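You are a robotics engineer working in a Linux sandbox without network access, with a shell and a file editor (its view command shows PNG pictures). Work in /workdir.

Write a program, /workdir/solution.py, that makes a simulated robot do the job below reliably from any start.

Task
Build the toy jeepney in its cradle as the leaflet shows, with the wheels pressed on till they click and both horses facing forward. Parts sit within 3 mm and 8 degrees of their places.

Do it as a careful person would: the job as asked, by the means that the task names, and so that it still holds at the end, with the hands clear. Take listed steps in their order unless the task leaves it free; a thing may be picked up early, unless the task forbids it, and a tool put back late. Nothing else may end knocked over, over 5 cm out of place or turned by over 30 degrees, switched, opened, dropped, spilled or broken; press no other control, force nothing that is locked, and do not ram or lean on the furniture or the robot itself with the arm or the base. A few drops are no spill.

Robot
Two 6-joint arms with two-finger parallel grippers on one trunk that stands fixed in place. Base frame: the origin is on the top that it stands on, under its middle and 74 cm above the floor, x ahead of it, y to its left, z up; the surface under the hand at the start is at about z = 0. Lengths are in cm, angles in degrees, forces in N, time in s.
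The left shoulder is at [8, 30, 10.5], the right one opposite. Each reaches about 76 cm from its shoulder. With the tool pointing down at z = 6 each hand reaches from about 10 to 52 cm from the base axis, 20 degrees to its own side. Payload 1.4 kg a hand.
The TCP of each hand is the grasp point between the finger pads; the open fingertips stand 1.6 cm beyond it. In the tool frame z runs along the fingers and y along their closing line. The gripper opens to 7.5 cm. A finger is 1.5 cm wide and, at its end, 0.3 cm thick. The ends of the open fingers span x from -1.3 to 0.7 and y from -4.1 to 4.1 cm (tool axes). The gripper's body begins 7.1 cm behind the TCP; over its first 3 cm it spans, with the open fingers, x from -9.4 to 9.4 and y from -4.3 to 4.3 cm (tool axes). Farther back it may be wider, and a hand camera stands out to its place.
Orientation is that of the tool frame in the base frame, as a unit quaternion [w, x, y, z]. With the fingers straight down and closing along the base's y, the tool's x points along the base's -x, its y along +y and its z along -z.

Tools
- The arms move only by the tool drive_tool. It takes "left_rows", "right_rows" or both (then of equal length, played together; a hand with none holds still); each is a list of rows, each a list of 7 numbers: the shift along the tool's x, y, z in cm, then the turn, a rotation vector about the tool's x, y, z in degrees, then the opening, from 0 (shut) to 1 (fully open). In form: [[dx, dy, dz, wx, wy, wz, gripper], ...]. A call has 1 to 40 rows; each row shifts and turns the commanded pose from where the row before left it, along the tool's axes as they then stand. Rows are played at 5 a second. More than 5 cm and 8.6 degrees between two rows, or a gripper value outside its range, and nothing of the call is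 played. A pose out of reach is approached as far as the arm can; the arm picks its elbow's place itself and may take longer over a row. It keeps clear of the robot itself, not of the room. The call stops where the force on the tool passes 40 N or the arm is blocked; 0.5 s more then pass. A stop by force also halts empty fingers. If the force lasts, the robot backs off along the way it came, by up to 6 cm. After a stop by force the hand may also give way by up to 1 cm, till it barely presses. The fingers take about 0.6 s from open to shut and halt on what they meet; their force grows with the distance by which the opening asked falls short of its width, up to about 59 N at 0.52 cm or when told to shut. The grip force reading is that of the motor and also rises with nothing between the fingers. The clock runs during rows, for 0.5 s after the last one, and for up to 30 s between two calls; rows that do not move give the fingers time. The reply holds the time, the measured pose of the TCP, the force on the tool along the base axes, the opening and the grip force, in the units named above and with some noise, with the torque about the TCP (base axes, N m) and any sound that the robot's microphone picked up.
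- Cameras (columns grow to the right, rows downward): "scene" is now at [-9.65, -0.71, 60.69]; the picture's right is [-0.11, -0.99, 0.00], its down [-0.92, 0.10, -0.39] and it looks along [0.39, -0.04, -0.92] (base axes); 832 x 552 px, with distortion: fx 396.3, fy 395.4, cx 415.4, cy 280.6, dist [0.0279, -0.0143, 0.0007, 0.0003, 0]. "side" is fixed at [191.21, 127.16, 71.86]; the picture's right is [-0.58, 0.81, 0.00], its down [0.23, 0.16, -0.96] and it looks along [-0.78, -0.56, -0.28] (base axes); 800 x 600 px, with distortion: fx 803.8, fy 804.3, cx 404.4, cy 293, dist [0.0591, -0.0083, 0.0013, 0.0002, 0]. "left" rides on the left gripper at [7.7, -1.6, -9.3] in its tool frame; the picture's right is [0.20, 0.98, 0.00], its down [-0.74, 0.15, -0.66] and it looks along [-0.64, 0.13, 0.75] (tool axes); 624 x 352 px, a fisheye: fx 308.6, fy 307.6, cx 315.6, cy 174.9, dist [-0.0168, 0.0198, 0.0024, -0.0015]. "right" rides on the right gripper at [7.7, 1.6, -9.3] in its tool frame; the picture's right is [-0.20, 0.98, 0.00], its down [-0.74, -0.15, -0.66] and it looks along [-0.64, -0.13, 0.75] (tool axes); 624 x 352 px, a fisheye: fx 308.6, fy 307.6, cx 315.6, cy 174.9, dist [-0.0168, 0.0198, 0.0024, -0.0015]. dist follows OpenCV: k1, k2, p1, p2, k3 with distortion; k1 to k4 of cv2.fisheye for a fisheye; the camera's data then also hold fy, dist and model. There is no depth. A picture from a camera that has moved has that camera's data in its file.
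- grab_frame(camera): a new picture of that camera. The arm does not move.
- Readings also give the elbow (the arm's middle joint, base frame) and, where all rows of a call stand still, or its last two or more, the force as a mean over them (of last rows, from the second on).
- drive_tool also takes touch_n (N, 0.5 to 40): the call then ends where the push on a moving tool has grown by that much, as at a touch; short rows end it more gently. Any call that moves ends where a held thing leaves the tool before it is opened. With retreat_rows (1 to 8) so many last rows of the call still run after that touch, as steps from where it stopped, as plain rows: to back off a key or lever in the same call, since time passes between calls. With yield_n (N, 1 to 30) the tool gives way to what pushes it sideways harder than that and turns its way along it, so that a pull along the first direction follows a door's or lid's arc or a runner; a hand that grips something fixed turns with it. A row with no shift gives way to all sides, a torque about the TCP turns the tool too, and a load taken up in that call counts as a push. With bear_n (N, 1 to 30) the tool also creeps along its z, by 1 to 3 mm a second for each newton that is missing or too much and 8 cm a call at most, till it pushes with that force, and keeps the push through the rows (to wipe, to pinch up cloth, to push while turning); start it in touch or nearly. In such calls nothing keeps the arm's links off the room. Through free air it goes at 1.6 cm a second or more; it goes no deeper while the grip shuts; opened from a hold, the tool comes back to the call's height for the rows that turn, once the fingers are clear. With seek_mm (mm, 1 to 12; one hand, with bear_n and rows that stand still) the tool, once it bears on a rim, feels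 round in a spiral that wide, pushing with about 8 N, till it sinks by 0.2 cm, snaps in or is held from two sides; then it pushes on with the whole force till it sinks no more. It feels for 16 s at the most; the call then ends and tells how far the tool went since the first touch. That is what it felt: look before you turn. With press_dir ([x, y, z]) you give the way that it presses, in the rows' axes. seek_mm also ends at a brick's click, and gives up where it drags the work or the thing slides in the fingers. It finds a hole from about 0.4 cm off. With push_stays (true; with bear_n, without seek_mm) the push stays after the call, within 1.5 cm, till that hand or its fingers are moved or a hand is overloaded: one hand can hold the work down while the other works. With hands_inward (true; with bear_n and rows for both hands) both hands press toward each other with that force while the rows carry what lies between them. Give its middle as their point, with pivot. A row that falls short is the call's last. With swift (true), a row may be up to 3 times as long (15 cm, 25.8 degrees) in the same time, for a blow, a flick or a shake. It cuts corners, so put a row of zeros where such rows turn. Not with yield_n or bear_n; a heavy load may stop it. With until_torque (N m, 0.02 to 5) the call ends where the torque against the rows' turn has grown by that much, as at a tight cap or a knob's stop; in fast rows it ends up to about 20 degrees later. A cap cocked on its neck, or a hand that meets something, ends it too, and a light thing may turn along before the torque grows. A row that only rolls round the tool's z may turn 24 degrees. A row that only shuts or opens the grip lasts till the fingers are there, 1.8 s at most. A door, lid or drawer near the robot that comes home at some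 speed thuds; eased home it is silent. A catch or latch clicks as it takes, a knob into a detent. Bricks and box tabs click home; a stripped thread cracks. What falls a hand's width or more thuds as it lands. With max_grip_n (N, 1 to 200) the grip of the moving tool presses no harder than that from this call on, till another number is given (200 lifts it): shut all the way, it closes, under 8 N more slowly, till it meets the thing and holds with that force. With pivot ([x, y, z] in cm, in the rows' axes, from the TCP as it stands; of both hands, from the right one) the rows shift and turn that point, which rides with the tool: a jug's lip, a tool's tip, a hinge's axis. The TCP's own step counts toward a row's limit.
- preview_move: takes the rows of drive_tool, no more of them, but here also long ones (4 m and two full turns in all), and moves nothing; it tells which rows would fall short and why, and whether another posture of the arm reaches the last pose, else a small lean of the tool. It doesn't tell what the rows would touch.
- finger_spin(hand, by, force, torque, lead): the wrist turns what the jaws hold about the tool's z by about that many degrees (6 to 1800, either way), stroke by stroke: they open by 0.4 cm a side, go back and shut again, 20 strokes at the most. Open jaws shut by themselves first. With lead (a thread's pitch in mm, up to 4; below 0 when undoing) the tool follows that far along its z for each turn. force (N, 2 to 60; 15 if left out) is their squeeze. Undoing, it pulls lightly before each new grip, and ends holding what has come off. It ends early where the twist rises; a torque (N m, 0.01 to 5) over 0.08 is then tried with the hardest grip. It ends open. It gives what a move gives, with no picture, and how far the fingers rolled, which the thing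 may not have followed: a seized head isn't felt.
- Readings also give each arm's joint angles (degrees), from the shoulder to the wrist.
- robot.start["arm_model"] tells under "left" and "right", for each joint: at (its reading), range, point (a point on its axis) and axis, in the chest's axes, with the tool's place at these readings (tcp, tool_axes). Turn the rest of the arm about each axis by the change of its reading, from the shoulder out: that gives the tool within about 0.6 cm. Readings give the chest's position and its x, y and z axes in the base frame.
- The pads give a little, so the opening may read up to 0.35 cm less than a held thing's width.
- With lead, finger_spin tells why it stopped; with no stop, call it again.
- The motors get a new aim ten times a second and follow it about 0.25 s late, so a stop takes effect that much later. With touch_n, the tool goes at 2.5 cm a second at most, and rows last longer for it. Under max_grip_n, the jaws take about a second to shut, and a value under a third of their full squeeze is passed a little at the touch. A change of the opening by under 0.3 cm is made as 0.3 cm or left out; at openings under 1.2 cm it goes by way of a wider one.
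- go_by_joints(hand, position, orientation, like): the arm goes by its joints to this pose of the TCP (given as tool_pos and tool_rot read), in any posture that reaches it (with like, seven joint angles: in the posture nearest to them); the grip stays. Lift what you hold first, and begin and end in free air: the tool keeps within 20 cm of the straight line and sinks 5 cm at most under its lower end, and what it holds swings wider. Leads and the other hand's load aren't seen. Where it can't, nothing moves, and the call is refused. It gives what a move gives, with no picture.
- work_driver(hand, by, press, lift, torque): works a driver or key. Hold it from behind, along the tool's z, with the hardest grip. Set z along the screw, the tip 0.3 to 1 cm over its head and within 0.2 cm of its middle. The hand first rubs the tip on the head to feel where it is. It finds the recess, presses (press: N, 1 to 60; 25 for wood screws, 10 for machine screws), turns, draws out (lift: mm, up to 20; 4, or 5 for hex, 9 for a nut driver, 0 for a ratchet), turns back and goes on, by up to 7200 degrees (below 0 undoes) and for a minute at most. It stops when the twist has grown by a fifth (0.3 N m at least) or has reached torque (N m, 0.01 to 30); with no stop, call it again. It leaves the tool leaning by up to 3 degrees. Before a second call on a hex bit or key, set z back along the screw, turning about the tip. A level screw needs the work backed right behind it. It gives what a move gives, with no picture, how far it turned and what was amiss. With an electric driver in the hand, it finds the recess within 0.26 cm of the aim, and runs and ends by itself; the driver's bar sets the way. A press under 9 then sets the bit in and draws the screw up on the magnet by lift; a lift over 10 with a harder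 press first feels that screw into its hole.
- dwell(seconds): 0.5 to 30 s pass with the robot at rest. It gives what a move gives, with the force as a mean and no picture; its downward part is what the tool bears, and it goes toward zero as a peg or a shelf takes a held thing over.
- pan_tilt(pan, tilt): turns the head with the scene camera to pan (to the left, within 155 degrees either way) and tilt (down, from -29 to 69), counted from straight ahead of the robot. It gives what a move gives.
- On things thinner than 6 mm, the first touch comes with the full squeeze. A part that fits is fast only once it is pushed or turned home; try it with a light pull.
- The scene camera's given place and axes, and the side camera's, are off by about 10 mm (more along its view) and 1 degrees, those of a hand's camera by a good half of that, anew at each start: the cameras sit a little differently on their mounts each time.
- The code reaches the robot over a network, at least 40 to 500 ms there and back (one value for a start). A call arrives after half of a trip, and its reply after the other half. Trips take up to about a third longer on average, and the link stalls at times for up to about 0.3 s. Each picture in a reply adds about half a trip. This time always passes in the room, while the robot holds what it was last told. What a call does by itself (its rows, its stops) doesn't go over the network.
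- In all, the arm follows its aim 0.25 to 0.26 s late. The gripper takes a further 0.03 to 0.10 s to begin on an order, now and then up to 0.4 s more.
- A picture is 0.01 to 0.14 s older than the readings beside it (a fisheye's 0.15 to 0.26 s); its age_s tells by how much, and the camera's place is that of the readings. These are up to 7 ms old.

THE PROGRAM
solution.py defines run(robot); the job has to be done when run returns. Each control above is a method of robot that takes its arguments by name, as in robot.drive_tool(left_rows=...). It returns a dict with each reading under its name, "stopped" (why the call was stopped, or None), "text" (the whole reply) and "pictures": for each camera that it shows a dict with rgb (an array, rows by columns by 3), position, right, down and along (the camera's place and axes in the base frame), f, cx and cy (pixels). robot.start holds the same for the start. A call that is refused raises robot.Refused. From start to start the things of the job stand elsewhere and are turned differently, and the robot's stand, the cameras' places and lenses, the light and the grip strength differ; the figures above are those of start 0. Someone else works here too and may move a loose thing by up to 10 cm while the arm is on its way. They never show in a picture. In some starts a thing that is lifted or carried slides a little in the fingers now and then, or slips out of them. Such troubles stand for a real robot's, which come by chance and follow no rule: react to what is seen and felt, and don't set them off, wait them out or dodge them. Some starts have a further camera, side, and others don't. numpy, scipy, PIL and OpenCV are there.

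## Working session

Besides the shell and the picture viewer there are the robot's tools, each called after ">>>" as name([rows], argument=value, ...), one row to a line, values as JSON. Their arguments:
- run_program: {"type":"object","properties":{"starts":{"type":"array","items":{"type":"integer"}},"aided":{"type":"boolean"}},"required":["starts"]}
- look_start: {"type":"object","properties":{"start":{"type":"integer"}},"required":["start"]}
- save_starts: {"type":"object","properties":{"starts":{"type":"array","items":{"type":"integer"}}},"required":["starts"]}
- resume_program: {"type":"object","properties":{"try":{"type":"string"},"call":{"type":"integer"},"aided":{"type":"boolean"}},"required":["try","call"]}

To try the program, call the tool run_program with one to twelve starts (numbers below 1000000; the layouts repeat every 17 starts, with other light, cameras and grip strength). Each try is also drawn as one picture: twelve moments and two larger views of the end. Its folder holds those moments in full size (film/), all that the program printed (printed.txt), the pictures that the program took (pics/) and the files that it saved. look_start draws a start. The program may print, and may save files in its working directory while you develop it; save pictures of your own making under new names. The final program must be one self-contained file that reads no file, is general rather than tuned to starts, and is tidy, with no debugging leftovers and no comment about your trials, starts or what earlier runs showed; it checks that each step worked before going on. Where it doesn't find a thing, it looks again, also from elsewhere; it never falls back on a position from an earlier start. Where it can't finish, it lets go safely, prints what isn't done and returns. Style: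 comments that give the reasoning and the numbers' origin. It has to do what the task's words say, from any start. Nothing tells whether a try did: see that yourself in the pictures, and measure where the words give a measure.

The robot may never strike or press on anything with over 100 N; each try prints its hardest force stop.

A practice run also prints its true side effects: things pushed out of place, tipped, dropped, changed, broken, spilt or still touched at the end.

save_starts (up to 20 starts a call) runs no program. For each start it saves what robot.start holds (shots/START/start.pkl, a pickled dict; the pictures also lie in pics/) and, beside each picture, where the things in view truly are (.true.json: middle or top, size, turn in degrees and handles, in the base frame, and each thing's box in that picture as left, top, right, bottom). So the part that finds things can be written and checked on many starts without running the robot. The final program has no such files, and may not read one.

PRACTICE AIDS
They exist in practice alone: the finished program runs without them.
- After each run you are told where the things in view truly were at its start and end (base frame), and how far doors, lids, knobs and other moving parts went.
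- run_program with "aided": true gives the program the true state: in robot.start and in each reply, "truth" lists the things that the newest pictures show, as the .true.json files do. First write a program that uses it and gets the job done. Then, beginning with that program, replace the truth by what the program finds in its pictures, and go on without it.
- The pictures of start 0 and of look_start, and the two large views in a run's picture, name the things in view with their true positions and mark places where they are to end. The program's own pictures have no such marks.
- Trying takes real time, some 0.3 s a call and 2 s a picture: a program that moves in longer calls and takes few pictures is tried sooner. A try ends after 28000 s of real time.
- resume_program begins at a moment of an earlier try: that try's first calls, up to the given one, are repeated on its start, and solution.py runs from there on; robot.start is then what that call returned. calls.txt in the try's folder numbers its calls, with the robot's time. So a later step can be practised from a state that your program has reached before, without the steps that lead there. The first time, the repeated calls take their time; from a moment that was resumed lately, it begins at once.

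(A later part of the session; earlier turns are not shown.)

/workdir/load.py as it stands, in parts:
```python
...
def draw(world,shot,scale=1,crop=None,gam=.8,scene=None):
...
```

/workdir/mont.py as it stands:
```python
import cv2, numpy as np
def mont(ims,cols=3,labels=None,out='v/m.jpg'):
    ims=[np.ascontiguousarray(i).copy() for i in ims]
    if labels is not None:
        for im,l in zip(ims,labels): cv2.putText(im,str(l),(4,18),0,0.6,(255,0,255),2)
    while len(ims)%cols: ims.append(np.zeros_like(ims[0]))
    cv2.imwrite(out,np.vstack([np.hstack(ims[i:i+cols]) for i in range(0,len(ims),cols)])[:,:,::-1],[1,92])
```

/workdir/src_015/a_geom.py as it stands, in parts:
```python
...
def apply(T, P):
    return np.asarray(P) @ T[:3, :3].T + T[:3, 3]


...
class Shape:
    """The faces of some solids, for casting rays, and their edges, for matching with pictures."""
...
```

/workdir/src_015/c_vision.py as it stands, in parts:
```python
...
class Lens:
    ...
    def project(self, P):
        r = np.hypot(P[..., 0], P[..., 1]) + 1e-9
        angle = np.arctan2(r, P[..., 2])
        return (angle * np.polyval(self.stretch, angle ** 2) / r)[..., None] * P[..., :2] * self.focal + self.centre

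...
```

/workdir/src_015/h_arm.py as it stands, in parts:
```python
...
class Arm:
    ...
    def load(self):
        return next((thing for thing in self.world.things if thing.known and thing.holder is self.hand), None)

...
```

View /workdir/v/m.jpg

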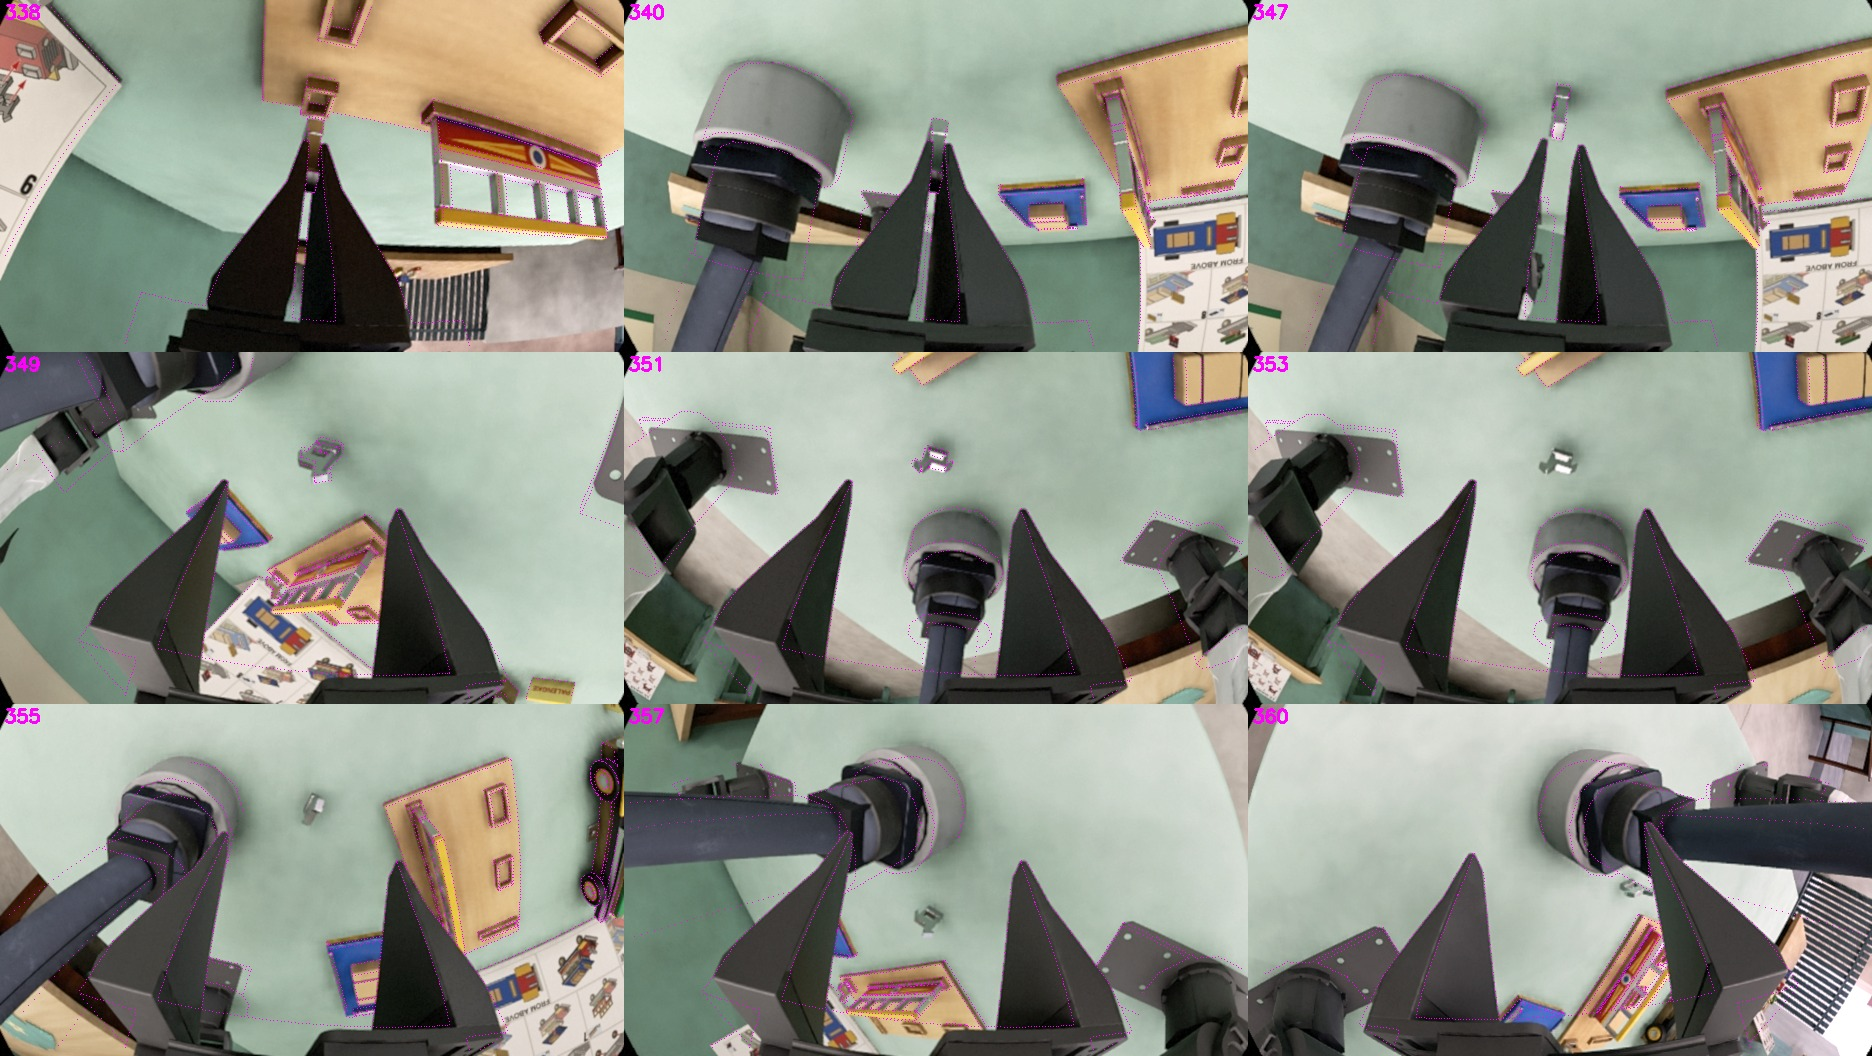

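```bash
cd /workdir && cat src/c_vision.py; grep -n -A16 "def horse_solids\|HORSE\|\"horse\"" src/b_kit.py | grep -v "^--" | sed -n 1,70p | cut -c1-190
```

```text
# ----------------------------------------------------------------------------------------------
# Pictures. A thing's pose is found by laying the edges of its shape on those in a hand camera's
# picture. A "scene" is a list of (shape, pose in the camera's frame), the thing sought first.
# ----------------------------------------------------------------------------------------------
QUARTER_TURN = np.array([[0.0, 1], [-1, 0]])
IMAGE_CIRCLE = 325      # px; the fisheye's picture is black outside this radius
TABLE_TINT = np.array([0.895, 1, 0.905])     # the pale green of the table, with no colour cast


def ramp(x, zero, one):
    return np.clip((x - zero) / (one - zero), 0, 1)


def colour_classes(image):
    """How well each pixel suits each colour class, for a picture with the table at 200."""
    hue, sat, val = cv2.split(cv2.cvtColor(cv2.GaussianBlur(image, (0, 0), 0.6) + 4, cv2.COLOR_RGB2HSV))

    def near(centre, inner, outer):
        return ramp(np.abs((hue - centre + 180) % 360 - 180), outer, inner)
    dark = ramp(val, 135, 85) * ramp(sat * val, 32, 18)
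    classes = {TABLE: near(120, 45, 70) * ramp(sat, 0.5, 0.35) * ramp(val, 45, 90),
               BLACK: dark, FINGER: dark, LIGHT: 1 - dark, ANY: np.full_like(val, 0.5),
               CHROME: 0.25 + 0.45 * ramp(val, 60, 130) * ramp(sat, 0.5, 0.25),
               WOOD: near(34, 7, 16) * ramp(sat, 0.22, 0.38) * ramp(val, 25, 50) * ramp(sat, 0.95, 0.75),
               RED: near(2, 12, 22) * ramp(sat, 0.25, 0.45) * ramp(val, 25, 50),
               YELLOW: near(44, 9, 16) * ramp(sat, 0.3, 0.55) * ramp(val, 35, 70),
               BLUE: near(222, 20, 35) * ramp(sat, 0.15, 0.35) * ramp(val, 15, 35),
               GREEN: near(140, 20, 35) * ramp(sat, 0.3, 0.48) * ramp(val, 15, 35),
               PAPER: near(30, 45, 70) * ramp(sat, 0.36, 0.26) * ramp(val, 85, 120)}
    # The sign is yellow, but its face pales under the lamps. Blurred edges of wood give such stripes too.
    pale = near(49, 7, 14) * ramp(sat, 0.1, 0.16) * ramp(val, 150, 200)
    classes[CREAM] = np.maximum(classes[YELLOW], cv2.morphologyEx(pale, cv2.MORPH_OPEN, np.ones((3, 3))))
    return (255 * np.stack([classes[c] for c in sorted(classes)], -1)).astype(np.uint8)


class Lens:
    def __init__(self, picture):
        self.size = np.array(picture["rgb"].shape[1::-1])
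        self.focal, self.centre = np.array([picture["f"], picture["fy"]]), np.array([picture["cx"], picture["cy"]])
        self.stretch = np.r_[np.asarray(picture["dist"])[::-1], 1]

    def project(self, P):
        r = np.hypot(P[..., 0], P[..., 1]) + 1e-9
        angle = np.arctan2(r, P[..., 2])
        return (angle * np.polyval(self.stretch, angle ** 2) / r)[..., None] * P[..., :2] * self.focal + self.centre

    def rays(self, pixels):
        u = (pixels - self.centre) / self.focal
        angle = r = np.linalg.norm(u, axis=-1) + 1e-9
        for _ in range(3):
            angle = r / np.polyval(self.stretch, angle ** 2)
        return np.concatenate([u * (np.sin(angle) / r)[..., None], np.cos(angle)[..., None]], -1)

    def shows(self, pixels, margin=5):
        return ((pixels > margin) & (pixels < self.size - 1 - margin)).all(-1) & \
               (np.linalg.norm(pixels - self.centre, axis=-1) < IMAGE_CIRCLE + 5 - margin)

    def flow(self, T, P):
        """How the pixels of a body's points P move with a small step of its pose T."""
        seen = apply(T, P)
        shifts = np.stack([self.project(seen + 1e-3 * axis) - self.project(seen) for axis in T[:3, :3].T], -1) * 1e3
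        return np.concatenate([shifts, np.cross(P[:, None], shifts)], -1)


class View(Lens):
    """A picture whose colour cast and exposure have been set right by the table. A camera keeps its
    cast, so `tints` gathers the table's colour in all its pictures."""

    def __init__(self, picture, tints):
        super().__init__(picture)
        spots = cv2.GaussianBlur(picture["rgb"], (0, 0), 2)[::4, ::4].reshape(-1, 3) + 1.0
        pixels = np.stack(np.meshgrid(*(np.arange(0, n, 4) for n in self.size)), -1).reshape(-1, 2)
        rays = self.rays(pixels) @ np.array([picture["right"], picture["down"], picture["along"]])
        x, y, _ = (picture["position"] + rays * picture["position"][2] / np.maximum(-rays[:, 2:], 1e-3)).T
        # Right in front of the robot, what is pale and lit is table or paper; the table is greener.
        pale = spots[(abs(x - 25) < 20) & (abs(y) < 45) & (spots.min(1) > 0.7 * spots.max(1)) & (abs(spots[:, 1] - 170) < 80)]
        if len(pale) > 1000:
            lit = (pale / pale[:, 1:2])[pale[:, 1] >= np.percentile(pale[:, 1], 40)]
            tints.append(np.median(lit[lit.sum(1) <= np.median(lit.sum(1))], axis=0))
        balance = TABLE_TINT / np.median(tints or [TABLE_TINT], axis=0)
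        red, green, blue = (spots * balance).T
        table = green[(green > 1.03 * np.maximum(red, blue)) & (green < 1.3 * red) & (green > 70)]
        gain = np.clip(200 / np.percentile(table, 80), 0.75, 1.35) if len(table) > 100 else 1
        self.image = (picture["rgb"] * gain * balance).astype(np.float32)
        self.classes = {0: colour_classes(self.image)}

    def suits(self, pixels, colours, blur=0):
        if blur not in self.classes:
            self.classes[blur] = cv2.blur(self.classes[0], (2 * blur + 1, 2 * blur + 1))
        x, y = np.moveaxis(np.clip(pixels + 0.5, 0, self.size - 1).astype(int), -1, 0)
        return self.classes[blur][y, x, colours] / np.float32(255)

    def colours(self, pixels):
        return cv2.remap(self.image, pixels.astype(np.float32), None, cv2.INTER_LINEAR,
                         borderMode=cv2.BORDER_REPLICATE)


def cast(scene, rays):
    """For each ray: distance, index in the scene, colour class and normal of what it meets."""
    n = len(rays)
    depth, who, colour, normal = np.full(n, 1e3), np.full(n, -1), np.full(n, TABLE), np.zeros((n, 3))
    for index, (shape, T) in enumerate(scene):
        centre = apply(T, shape.centre)
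        along = rays @ centre
        i = np.flatnonzero((centre @ centre - along ** 2 < shape.radius ** 2) & (along > -shape.radius))
        if len(i):
            d, face = shape.cast(inv(T)[:3, 3], rays[i] @ T[:3, :3])
            nearer = d < depth[i]
            i, face = i[nearer], face[nearer]
            depth[i], who[i], colour[i] = d[nearer], index, shape.colour[face]
            normal[i] = shape.normal[face] @ T[:3, :3].T
    return depth, who, colour, normal


class Edges:
    """Points on the edges of a scene's first thing that should show, about `gap` pixels apart."""

    def __init__(self, lens, scene, gap, most=400):
        shape, T = scene[0]
        facing = shape.normal @ inv(T)[:3, 3] > shape.offset
        one, other = facing[shape.face1], facing[shape.face2]
        shown = np.where(shape.smooth, one != other, one | other)
        A, B = apply(T, shape.a[shown]), apply(T, shape.b[shown])
        ends = np.r_[0, np.cumsum(np.linalg.norm(unit(A) - unit(B), axis=1) * lens.focal[0])]
        gap = max(gap, ends[-1] / (3 * most))
        marks = np.arange(gap / 2, ends[-1], gap)
        k = np.searchsorted(ends, marks) - 1
        P = A[k] + (B - A)[k] * ((marks - ends[k]) / np.diff(ends)[k])[:, None]
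        pixels = lens.project(P)
        normal = unit(lens.project(P + 0.01 * unit(B - A)[k]) - pixels) @ QUARTER_TURN
        keep = lens.shows(pixels) & (P[:, 2] > 1)
        P, pixels, normal = P[keep], pixels[keep], normal[keep]

        # Rays just either side tell whether an edge is hidden, and which colours meet at it.
        def beside(offset):
            hits = cast(scene, lens.rays(np.vstack([pixels - offset * normal, pixels + offset * normal])))
            return (h.reshape(2, len(pixels), *h.shape[1:]) for h in hits)
        depth, who, colour, face = beside(0.7)
        distance = np.linalg.norm(P, axis=1)
        slack = 0.2 + distance / 200
        own = (who == 0) & (np.abs(depth - distance) < slack)
        step = (colour[0] != colour[1]) | ((face[0] * face[1]).sum(1) < 0.8) | (np.ptp(depth, axis=0) > 2 * slack)
        keep = own.any(0) & (depth.min(0) > distance - slack) & step
        self.points, pixels, normal, colour = apply(inv(T), P[keep]), pixels[keep], normal[keep], colour[:, keep]

        # Creases may not show at all, thin stripes blur and chrome takes any colour: they count less.
        _, _, farther, _ = beside(2.5)
        self.plain = colour[0] != colour[1]
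        broad = (farther == colour).all(0) & ~np.isin(colour, (CHROME, ANY)).any(0)
        self.trust = np.where(self.plain, np.where(broad, 1, 0.35), 0.12)
        self.length = self.trust.sum() * gap
        colour[(colour == TABLE) & (colour[::-1] == FINGER)] = LIGHT    # the room may be behind a finger
        self.pixels, self.normal, self.colour = pixels, normal, colour
        self.flow = lens.flow(T, self.points)
        self.across = np.einsum("na,nak->nk", self.normal, self.flow)

    def doubt(self, cov):
        """How far (px) the edges may be off for this covariance of the pose."""
        return np.sqrt(np.einsum("nak,kl,nal->", self.flow, cov, self.flow) / len(self.flow))

    def find(self, view, reach):
        """For each point, the offset (px) and quality (0..1) of the best edge within `reach`."""
        offsets = np.arange(-reach - 1.5, reach + 1.6, 0.5)
        line = self.pixels[:, None] + offsets[:, None] * self.normal[:, None]
        profile = sum(view.colours(line + side * (self.normal @ QUARTER_TURN)[:, None]) for side in (-1.5, 0, 1.5)) / 3
        change = profile[:, 4:] - profile[:, :-4] + profile[:, 3:-1] - profile[:, 1:-3]
        strength = np.linalg.norm(change, axis=2) / 1.5
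        before, here, after = strength[:, :-2], strength[:, 1:-1], strength[:, 2:]
        offsets, line = offsets[3:-3], line[:, 3:-3]
        peak = offsets + 0.25 * (before - after) / np.minimum(before - 2 * here + after, -1e-6)
        quality = ((here >= before) & (here > after)) / (1 + ((10 + 0.06 * profile[:, 3:-3].mean(2)) / (here + 1e-6)) ** 2)

        # The right colours have to lie on the right sides, and black is darker than all else.
        (aa, ab), (ba, bb) = [[view.suits(line + side * self.normal[:, None], colour[:, None])
                               for side in (-2, 2)] for colour in self.colour]
        quality *= (0.1 + np.sqrt(aa * bb)) * np.where(aa - ab + bb - ba < -0.1, 0.1, 1)
        dark = np.isin(self.colour, (BLACK, FINGER)).astype(int)
        quality *= np.where((dark[0] - dark[1])[:, None] * change[:, 1:-1].sum(2) < 0, 0.1, 1)
        best = np.arange(len(line)), (quality * np.exp(-(offsets / reach) ** 2)).argmax(1)
        return np.clip(peak[best], -reach, reach), quality[best]


def presence(view, scene):
    """The share of the first thing's pixels that look more like it than like what is behind it.
    This needs no sharp edges. It is a half if too little shows to tell, or only chrome."""
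    shape, T = scene[0]
    P = apply(T, shape.centre + (shape.hi.max(0) - shape.centre) * np.random.default_rng(0).uniform(-0.9, 0.9, (400, 3)))
    P = P[view.shows(view.project(P)) & (P[:, 2] > 1)]
    (_, who, own, _), behind = cast(scene, unit(P)), cast(scene[1:], unit(P))[2]
    use = (who == 0) & (own != behind) & ~np.isin(own, (CHROME, ANY))
    if use.sum() < 60:
        return 0.5
    pixels = view.project(P[use])
    return np.mean(view.suits(pixels, own[use]) > np.maximum(view.suits(pixels, behind[use]) - 0.1, 0.3))


def lettering(view, T):
    """How well the face of a sign at T shows its word upright, and how well upside down.
    The word is 4.4 by 0.65 cm and is compared at 20 px a cm."""
    ink = cv2.putText(np.zeros((60, 400), np.uint8), "PALENGKE", (8, 52), cv2.FONT_HERSHEY_SIMPLEX, 2, 255, 8)
    x, y, w, h = cv2.boundingRect(ink)
    word = np.pad(cv2.resize(ink[y:y + h, x:x + w], (88, 13), interpolation=cv2.INTER_AREA), 3)
    word, face = cv2.GaussianBlur(word.astype(np.float32), (0, 0), 1.2), np.sign(inv(T)[0, 3])
    grid = np.stack(np.meshgrid(face * np.arange(-52, 53), np.arange(40, 11, -1)), -1) / 20
    dark = -view.colours(view.project(apply(T, np.insert(grid, 0, 0.33 * face, axis=2))))[..., 1]
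    return [cv2.matchTemplate(np.rot90(dark, k).copy(), word, cv2.TM_CCOEFF_NORMED).max() for k in (0, 2)]


def rough_step(view, scene, cov, rng):
    """Searches within `cov` for the step that best brings the colours to their sides of the edges.
    Gives the step, its merit (0..1) and the width (px) of the edges that were used."""
    edges = Edges(view, scene, 3, most=130)
    use = edges.plain
    if use.sum() < 6:
        return np.zeros(6), 0, 0
    pixels, normal, flow, (inner, outer) = edges.pixels[use], edges.normal[use], edges.flow[use], edges.colour[:, use]
    blur = int(np.clip(min(edges.doubt(cov) / 3, pixels.std(0).mean() / 5), 1, 5))
    mean, spread, stiffness = np.zeros(6), 2 * cov, np.linalg.inv(cov)
    for count in (400, 150, 150, 150, 150):
        steps = np.vstack([mean, mean + rng.standard_normal((count, 6)) @ np.linalg.cholesky(spread).T])
        moved = pixels + (steps @ flow.reshape(-1, 6).T).reshape(len(steps), -1, 2)
        merit = (view.suits(moved - (blur + 0.5) * normal, inner, blur) *
                 view.suits(moved + (blur + 0.5) * normal, outer, blur)) @ edges.trust[use] / edges.trust[use].sum()
        best = steps[np.argsort(0.001 * ((steps @ stiffness) * steps).sum(1) - merit)[:20]]
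        mean, spread = best.mean(0), 0.8 * np.cov(best.T) + 0.2 * spread
    return best[0], merit.max(), blur


class Match:
    """The pose of a scene's first thing, which is expected there within the covariance `cov`."""
    LEAST = 10          # edge points needed to say anything
    EDGE_ERROR = 0.6    # px; neighbouring points share their errors, so at most 40 count in full

    def __init__(self, view, scene, cov):
        (shape, start), others = scene[0], scene[1:]
        self.pose, self.score, self.length = start, 0, 0
        edges = Edges(view, scene, 3)
        if len(edges.pixels) < self.LEAST:
            return
        doubt, rng, scale = edges.doubt(cov), np.random.default_rng(0), 1
        if edges.length < 15 + 4 * doubt:       # a scrap of a thing fits in too many places
            return
        while doubt * scale > 2.5:
            step, _, blur = rough_step(view, [(shape, self.pose)] + others, cov * scale ** 2, rng)
            self.pose, scale = self.pose @ twist(step), min(scale / 3, 1.5 * blur / doubt)

        # Rounded edges and errors of the shapes come to about 0.5 mm, which is a pixel at 14 cm.
        stiffness = np.linalg.inv(cov)
        coarse = np.clip(14 / np.median(np.linalg.norm(apply(start, edges.points), axis=1)), 1, 2)
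        for reach in coarse * np.array((5, 3.5, 2.5) if doubt > 1.2 else (3.5, 2.5)):
            if self.pose is not start:
                edges = Edges(view, [(shape, self.pose)] + others, 3)
            if len(edges.pixels) < self.LEAST:
                return
            offset, quality = edges.find(view, reach)
            weight = quality * np.sqrt(edges.trust)
            weight *= min(1, 40 / (weight.sum() + 1e-9)) / (coarse * self.EDGE_ERROR) ** 2
            so_far, step = untwist(inv(start) @ self.pose), np.zeros(6)
            for _ in range(5):
                robust = weight / (1 + (3 * (offset - edges.across @ step) / reach) ** 2) ** 2
                self.info = (edges.across.T * robust) @ edges.across
                step = np.linalg.solve(self.info + stiffness, edges.across.T @ (robust * offset) - stiffness @ so_far)
            self.pose = self.pose @ twist(step)
        fits = quality * np.exp(-((offset - edges.across @ step) / coarse) ** 2 / 2)
        self.step = untwist(inv(start) @ self.pose)
        self.surprise = np.sqrt(self.step @ stiffness @ self.step)      # in standard deviations
        self.score = np.average(fits, weights=edges.trust)
        self.length = edges.length

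    @property
    def evidence(self):
        """Edges that are laid anywhere on a busy picture score up to about 0.25."""
        return (self.score - 0.25) * np.sqrt(self.length)
38:            slot("horse", 9.55, 4.8, 90 * side, BOARD_TOP, (0.48, 1.04)),
39-            slot("windscreen" if side > 0 else "sign", 9.5, -3.0, 0, BOARD_TOP, (0.5, 3.2 if side > 0 else 2.74))]
40-
41-
42-def board_solids(side):
43-    solids = [box(-12.42, 12.42, -6.43, 6.43, 0, BOARD_TOP, WOOD)]
44-    for _, T, half in board_slots(side):
45-        solids += socket(*T[:2, 3], *half, WALL, BOARD_TOP, 1.52, WOOD, WOOD)
46-    return solids
47-
48-
49-def bonnet_solids():
50-    solids = [box(-3.47, 3.57, -2.73, 2.73, 0, 3.31, RED), box(-3.63, -3.47, -1.49, 1.49, 0.53, 2.9, ANY)]
51-    for s in SIDES:
52-        solids += [box(-2.86, 2.71, s * 2.73, s * 5.59, 0.78, 1.02, YELLOW),
53-                   rod((s * 2.16, 2.2), 0.47, 0, -3.75, -3.47, CHROME)]
54-        solids += socket(-1.79, s * 1.6, 1.02, 0.51, 0.2, 3.31, 4.0, RED)
86:def horse_solids():
87-    outlines = [[(-1.05, 0.55), (-0.6, 0.55), (-0.6, 1.4), (-1.05, 1.4)],      # forelegs
88-                [(0.5, 0.55), (0.9, 0.55), (0.9, 1.4), (0.5, 1.4)],            # hind legs
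89-                [(-1.05, 1.4), (0.9, 1.4), (0.9, 2.35), (-1.05, 2.35)],        # body
90-                [(-1.05, 2.35), (-0.3, 2.35), (-0.9, 3.52), (-1.12, 2.8)],     # neck
91-                [(-1.7, 2.9), (-1.45, 2.6), (-1.12, 2.8), (-0.9, 3.52)],       # head
92-                [(0.9, 1.8), (1.38, 1.25), (1.42, 1.55), (0.9, 2.25)]]         # tail
93-    return [box(-0.9, 0.9, -0.38, 0.38, 0, 0.55, CHROME)] + [prism(o, 1, -0.29, 0.29, CHROME) for o in outlines]
94-
95-
96-SHAPES = {kind: Shape(solids) for kind, solids in {
97-    "chassis": chassis_solids(), "left board": board_solids(1), "right board": board_solids(-1),
98-    "bonnet": bonnet_solids(), "roof": roof_solids(), "panel": panel_solids(),
99:    "windscreen": windscreen_solids(), "horse": horse_solids(), "wheel": wheel_solids(),
100-    "bench": [box(-4.97, 4.97, -0.78, 0.78, 0, 1.23, WOOD), box(-4.91, 4.91, -0.74, 0.74, 1.23, 2.12, GREEN)],
101-    "sign": [box(-0.33, 0.33, -2.56, 2.56, 0, 2.59, CREAM)],
102-    "leaflet": [prism([(-9.65, 0), (9.65, 0), (5.6, 26.5), (5.3, 26.5)], 1, -21, 21, PAPER)],
103-}.items()}
104-
105-
106-# The ways (rotation vectors, degrees) in which a part can lie, besides standing upright.
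107-TUMBLED = {"wheel": [(90, 0, 0), (-90, 0, 0)], "sign": [(0, 90, 0)], "windscreen": [(0, 90, 0)], "panel": [(90, 0, 0)],
108:           "horse": [(90, 0, 0), (-90, 0, 0)], "bench": [(90, 0, 0), (180, 0, 0)]}
109-
110-
111-def resting(kind, degrees):
112-    """The pose of a part that lies on the table over the origin, turned by this rotation vector."""
113-    shape, R = SHAPES[kind], rot(np.array(degrees) * DEG)
114-    middle = R @ shape.centre
115-    return pose(R, (-middle[0], -middle[1], -(shape.a @ R[2]).min()))
116-
117-
118-# The robot's own bodies that show in pictures: the fingers' slides, an arm's foot, the head's pole.
119-SLIDES = Shape([box(-9.0, 0.6, -4.5, 4.5, -9.0, -6.2, FINGER)])
120-FOOT = Shape([box(-3.8, 3.8, -10.2, 10.2, 0, 0.6, FINGER), rod((0, 0), 5.2, 2, 0.6, 14, FINGER)])
121-POLE = Shape([rod((0, 0), 4.6, 2, 0, 4.5, ANY), rod((0, 0), 3.4, 2, 4.5, 11, FINGER),
122-              prism([(-3, -2), (1.5, -2), (1.5, 2), (-3, 2)], 2, 11, 66, FINGER,
123-                    [(-17, -2), (-12, -2), (-12, 2), (-17, 2)])])
124-
```

```bash
cd /workdir && cat > zm.py <<'E'
# zoomed overlays around a kind: zm.py run kind n1 n2 ... [x=6] [r=32]
from load import *
a=sys.argv[3:]; o=dict(x.split('=') for x in a if '=' in x); kind=sys.argv[2]; ims=[]; labels=[]; sc=int(o.get('x',5)); r=int(o.get('r',32)); run=sys.argv[1]
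for n in [x for x in a if '=' not in x]:
    if ':' in n: run,n=n.split(':'); run='015_start'+run
    im,lens,scene=pickle.load(open(glob.glob(f'/workdir/runs/*{run}')[-1]+f'/o{int(n):04d}.pkl','rb')); lens.image=im; sc_=[(Shape(s),T) for s,T in scene]
    c=[(np.linalg.norm(lens.project(apply(T,s.centre))-(312,130)),lens.project(apply(T,s.centre))) for s,T in sc_ if len(s.solids)==len(SHAPES[kind].solids) and abs(s.radius-SHAPES[kind].radius)<1e-6]
    x,y=(min(c,key=lambda t:t[0])[1] if c else np.array([312,110])).astype(int); crop=(max(x-r,0),max(y-r,0),2*r,2*r)
    ims+=[draw(None,Shot(None,None,None,lens),sc,crop,.9,s) for s in ([],sc_)]; labels+=[n,n]
mont(ims,int(o.get('cols',6)),labels)
E
python zm.py 015_start88 horse 347 349 351 332 338 340
```

```text
(no output)
```

View /workdir/v/m.jpg

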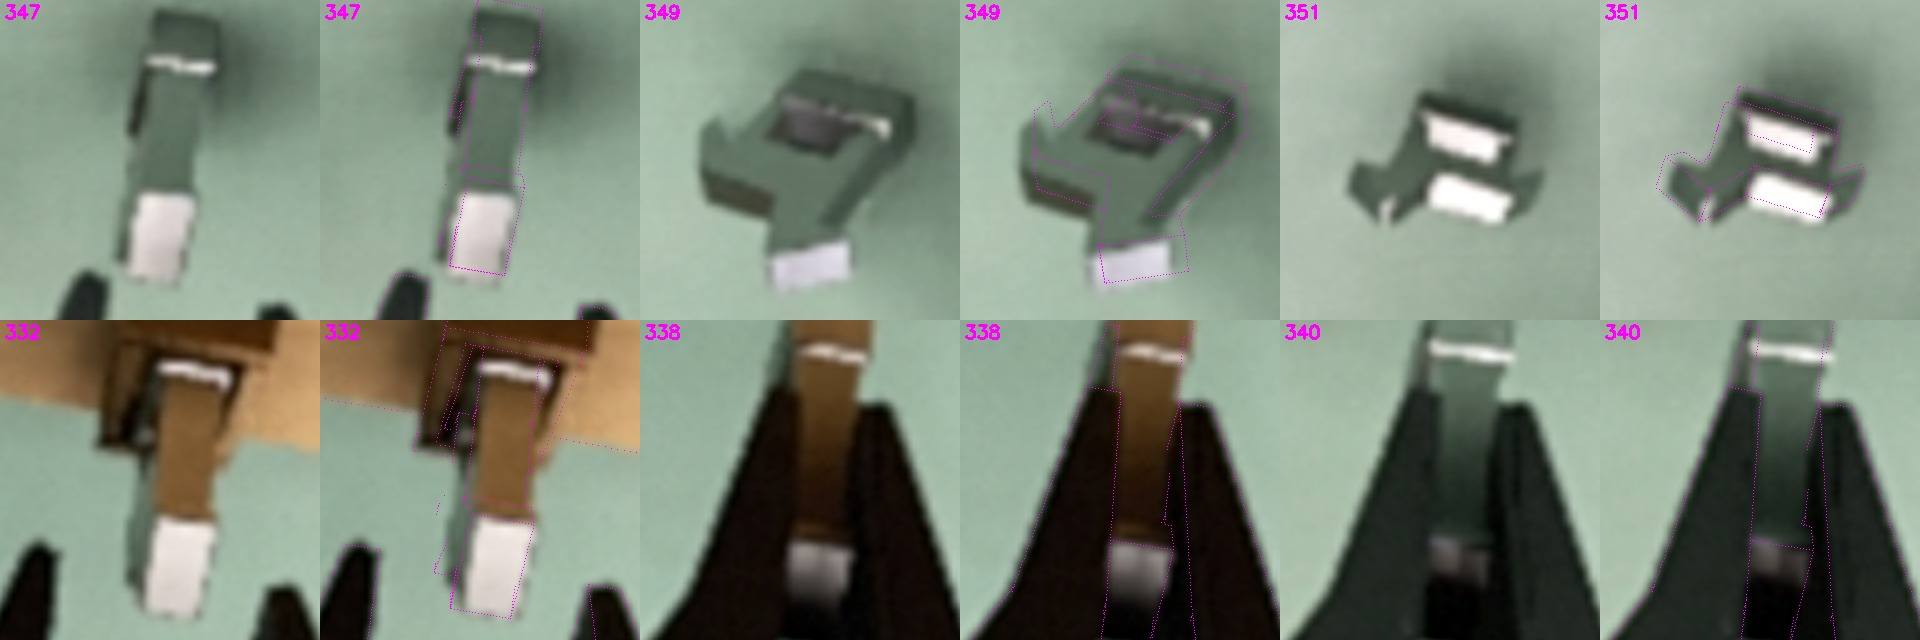

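```bash
cd /workdir && cat > t72.py <<'E'
import pickle,glob,sys,re
for d in sorted(glob.glob(f'runs/{sys.argv[1]}_start*')):
    f=open(d+'/rec.pkl','rb'); n=-1
    while True:
        try: k,a,r=pickle.load(f)
        except EOFError: break
        n+=1
        if k=='drive_tool' and (r['stopped'] or 'out of reach' in r['text']):
            h='left' if 'left_rows' in a else 'right'
            print(d[-3:],n,h[0],len(a[h+'_rows']),[round(x) for x in r[h+'_joint angles']],str(r['stopped'])[:110],'|',' '.join(l for l in r['text'].split('\n') if 'reach' in l)[:150])
E
python t72.py 015; cat src/d_arm.py | sed -n 1,75p
```

```text
t88 75 l 3 [0, 56, 0, 36, 86, 88, 26] None | left hand out of reach, approached as far as the arm can: row 2 (row 2: joint 4 at its end (1 is at the shoulder); short by 0.6 cm and 2.0 degrees)
t89 527 l 14 [-39, -20, 0, 134, 50, 77, -38] stopped in row 13 (left hand): the held thing left the tool; the commanded pose is now the measured one | 
t94 516 l 35 [59, -13, 0, 109, 80, 94, 2] None | left hand out of reach, approached as far as the arm can: row 1 (row 1: the arm would meet the other arm; short by 0.8 cm and 2.0 degrees)
t97 96 l 3 [30, -30, 0, 145, 67, 90, -61] None | left hand out of reach, approached as far as the arm can: row 1 (row 1: the arm would meet the robot's body; short by 0.5 cm and 0.0 degrees)
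t97 98 l 2 [30, -30, 0, 145, 67, 90, -61] None | left hand out of reach, approached as far as the arm can: row 1 (row 1: the arm would meet the robot's body; short by 0.9 cm and 1.0 degrees)
t97 101 l 3 [30, -30, 0, 145, 67, 90, -63] None | left hand out of reach, approached as far as the arm can: row 2 (row 2: the arm would meet the robot's body; short by 0.5 cm and 0.0 degrees)
t97 103 l 2 [30, -30, 0, 145, 67, 90, -63] None | left hand out of reach, approached as far as the arm can: row 1 (row 1: the arm would meet the robot's body; short by 0.9 cm and 0.0 degrees)
t97 124 l 37 [30, -31, 0, 143, 70, 89, -62] None | left hand out of reach, approached as far as the arm can: row 36 (row 36: the arm would meet the robot's body; short by 0.5 cm and 0.0 degrees)
t97 151 l 4 [26, -31, 0, 147, 66, 90, -65] None | left hand out of reach, approached as far as the arm can: row 1 (row 1: the arm would meet the robot's body; short by 0.5 cm and 1.0 degrees)
t97 153 l 8 [26, -31, 0, 147, 66, 90, -65] None | left hand out of reach, approached as far as the arm can: row 1 (row 1: the arm would meet the robot's body; short by 0.5 cm and 0.0 degrees)
t97 154 l 4 [26, -31, 0, 147, 66, 90, -65] None | left hand out of reach, approached as far as the arm can: row 1 (row 1: the arm would meet the robot's body; short by 0.6 cm and 1.0 degrees)
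t97 156 l 8 [26, -31, 0, 147, 66, 90, -65] None | left hand out of reach, approached as far as the arm can: row 1 (row 1: the arm would meet the robot's body; short by 0.5 cm and 0.0 degrees)
t97 157 l 4 [26, -31, 0, 147, 66, 90, -65] None | left hand out of reach, approached as far as the arm can: row 1 (row 1: the arm would meet the robot's body; short by 0.5 cm and 1.0 degrees)
t97 161 l 2 [27, -31, 0, 147, 66, 90, -65] None | left hand out of reach, approached as far as the arm can: row 1 (row 1: the arm would meet the robot's body; short by 0.3 cm and 0.0 degrees)
t97 162 l 35 [27, -31, 0, 147, 66, 90, -65] None | left hand out of reach, approached as far as the arm can: row 1 (row 1: the arm would meet the robot's body; short by 0.5 cm and 4.0 degrees)
t97 201 l 5 [19, -33, 0, 144, 68, 80, -72] None | left hand out of reach, approached as far as the arm can: row 4 (row 4: the arm would meet the robot's body; short by 0.5 cm and 1.0 degrees)
t97 344 l 4 [-24, -38, 0, 134, 76, 86, -24] None | left hand out of reach, approached as far as the arm can: row 3 (row 3: the arm would meet the robot's body; short by 0.5 cm and 0.0 degrees)
t97 346 l 2 [-24, -38, 0, 134, 76, 86, -24] None | left hand out of reach, approached as far as the arm can: row 1 (row 1: the arm would meet the robot's body; short by 0.6 cm and 0.0 degrees)
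t97 349 l 7 [-24, -37, 0, 134, 76, 86, -24] None | left hand out of reach, approached as far as the arm can: row 6 (row 6: the arm would meet the robot's body; short by 0.6 cm and 0.0 degrees)
t97 351 l 2 [-24, -37, 0, 134, 76, 86, -24] None | left hand out of reach, approached as far as the arm can: row 1 (row 1: the arm would meet the robot's body; short by 0.6 cm and 0.0 degrees)


# ----------------------------------------------------------------------------------------------
# Kinematics. Joints here are (slew, shoulder, elbow, pitch, swing, roll), alike for both arms,
# with swing 0 for a straight wrist. The lengths are those of robot.start["arm_model"].
# ----------------------------------------------------------------------------------------------
SHOULDER, UPPER_ARM, WRIST = (2.0, 10.5), 26.4, 7.4
FOREARM, FOREARM_RISE = np.hypot(24.5, 6.0), np.arctan2(6.0, 24.5)
WRIST_IN_TOOL = np.array([-4.41, 0, -16.63])
LEVEL_TOOL = np.array([[0.0, 0, 1], [0, 1, 0], [-1, 0, 0]])


def turns(axis, angles):
    R = np.zeros((len(angles), 3, 3))
    i, j = (axis + 1) % 3, (axis + 2) % 3
    R[:, axis, axis] = 1
    R[:, i, i] = R[:, j, j] = np.cos(angles)
    R[:, j, i], R[:, i, j] = np.sin(angles), -np.sin(angles)
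    return R


class Linkage:
    """Forward and inverse kinematics of one arm, for many postures at once."""

    def __init__(self, model):
        used = [0, 1, 3, 4, 5, 6]
        self.foot = np.r_[model["point"][0][:2], 0.0]
        spans = np.array(model["range"])[used] - np.array([0, 0, 0, 0, 90, 0])[:, None]
        spans[0] *= model["axis"][0][2]
        self.low, self.high = np.sort(spans * DEG, axis=1).T

    def forward(self, q):
        """Tool poses; the places of shoulder, elbow, pitch joint and wrist; the swing axis."""
        q = np.atleast_2d(q)
        slew = turns(2, q[:, 0])
        forearm, pitch = q[:, 1] + q[:, 2] - np.pi / 2 - FOREARM_RISE, q[:, 1:4].sum(1) - np.pi / 2
        joints = [self.foot + slew @ np.array([SHOULDER[0], 0, SHOULDER[1]])]
        for length, dip in ((UPPER_ARM, q[:, 1] - np.pi / 2), (FOREARM, forearm), (WRIST, pitch)):
            link = slew @ turns(1, dip)
            joints.append(joints[-1] + length * link[:, :, 0])
        T = np.tile(np.eye(4), (len(q), 1, 1))
        T[:, :3, :3] = link @ turns(2, q[:, 4]) @ turns(0, q[:, 5]) @ LEVEL_TOOL
        T[:, :3, 3] = joints[-1] - T[:, :3, :3] @ WRIST_IN_TOOL
        return T, np.stack(joints, 1), link[:, :, 2]

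    def inverse(self, T, bias=0):
        """Joint readings for tool poses, if the joints stand `bias` beyond them; and their room."""
        T = np.reshape(T, (-1, 4, 4))
        w = T[:, :3, 3] + T[:, :3, :3] @ WRIST_IN_TOOL - self.foot
        middle = (self.low[0] + self.high[0]) / 2
        slew = (np.arctan2(w[:, 1], w[:, 0]) - middle + np.pi) % (2 * np.pi) + middle - np.pi
        R = turns(2, -slew) @ T[:, :3, :3] @ LEVEL_TOOL.T
        pitch, swing = np.arctan2(-R[:, 2, 0], R[:, 0, 0]), np.arcsin(np.clip(R[:, 1, 0], -1, 1))
        roll = np.arctan2(-R[:, 1, 2], R[:, 1, 1])
        out = np.hypot(w[:, 0], w[:, 1]) - WRIST * np.cos(pitch) - SHOULDER[0]
        up = w[:, 2] + WRIST * np.sin(pitch) - SHOULDER[1]
        cos_bend = (out ** 2 + up ** 2 - UPPER_ARM ** 2 - FOREARM ** 2) / (2 * UPPER_ARM * FOREARM)
        bend = np.arccos(np.clip(cos_bend, -1, 1))
        shoulder = np.arctan2(out, up) - np.arctan2(FOREARM * np.sin(bend), UPPER_ARM + FOREARM * np.cos(bend))
        elbow = bend + FOREARM_RISE
        q = np.c_[slew, shoulder, elbow, pitch + np.pi / 2 - shoulder - elbow, swing, roll]
        return q - bias, np.where(np.abs(cos_bend) < 1, self.room(q - bias), -1)

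    def jacobian(self, q):
        """How the tool moves, in its own axes, with each joint."""
        nearby = self.forward(q + 1e-4 * np.eye(7, 6, -1))[0]
        steps = inv(nearby[0]) @ nearby[1:] * 1e4
        return np.c_[steps[:, :3, 3], steps[:, [2, 0, 1], [1, 2, 0]]].T

    def room(self, q):
        """Distance (rad) from the limits. A straight elbow counts as one, and so does a wrist within
        7 cm of the slew axis, where small steps of the tool ask for great ones of that joint."""
        forearm, pitch = q[:, 1] + q[:, 2] - FOREARM_RISE, q[:, 1:4].sum(1)
        out = SHOULDER[0] + UPPER_ARM * np.sin(q[:, 1]) + FOREARM * np.sin(forearm) + WRIST * np.sin(pitch)
        return np.c_[q - self.low, self.high - q, (q[:, 2] - FOREARM_RISE) / 3, (out - 7) / 15].min(1)
```

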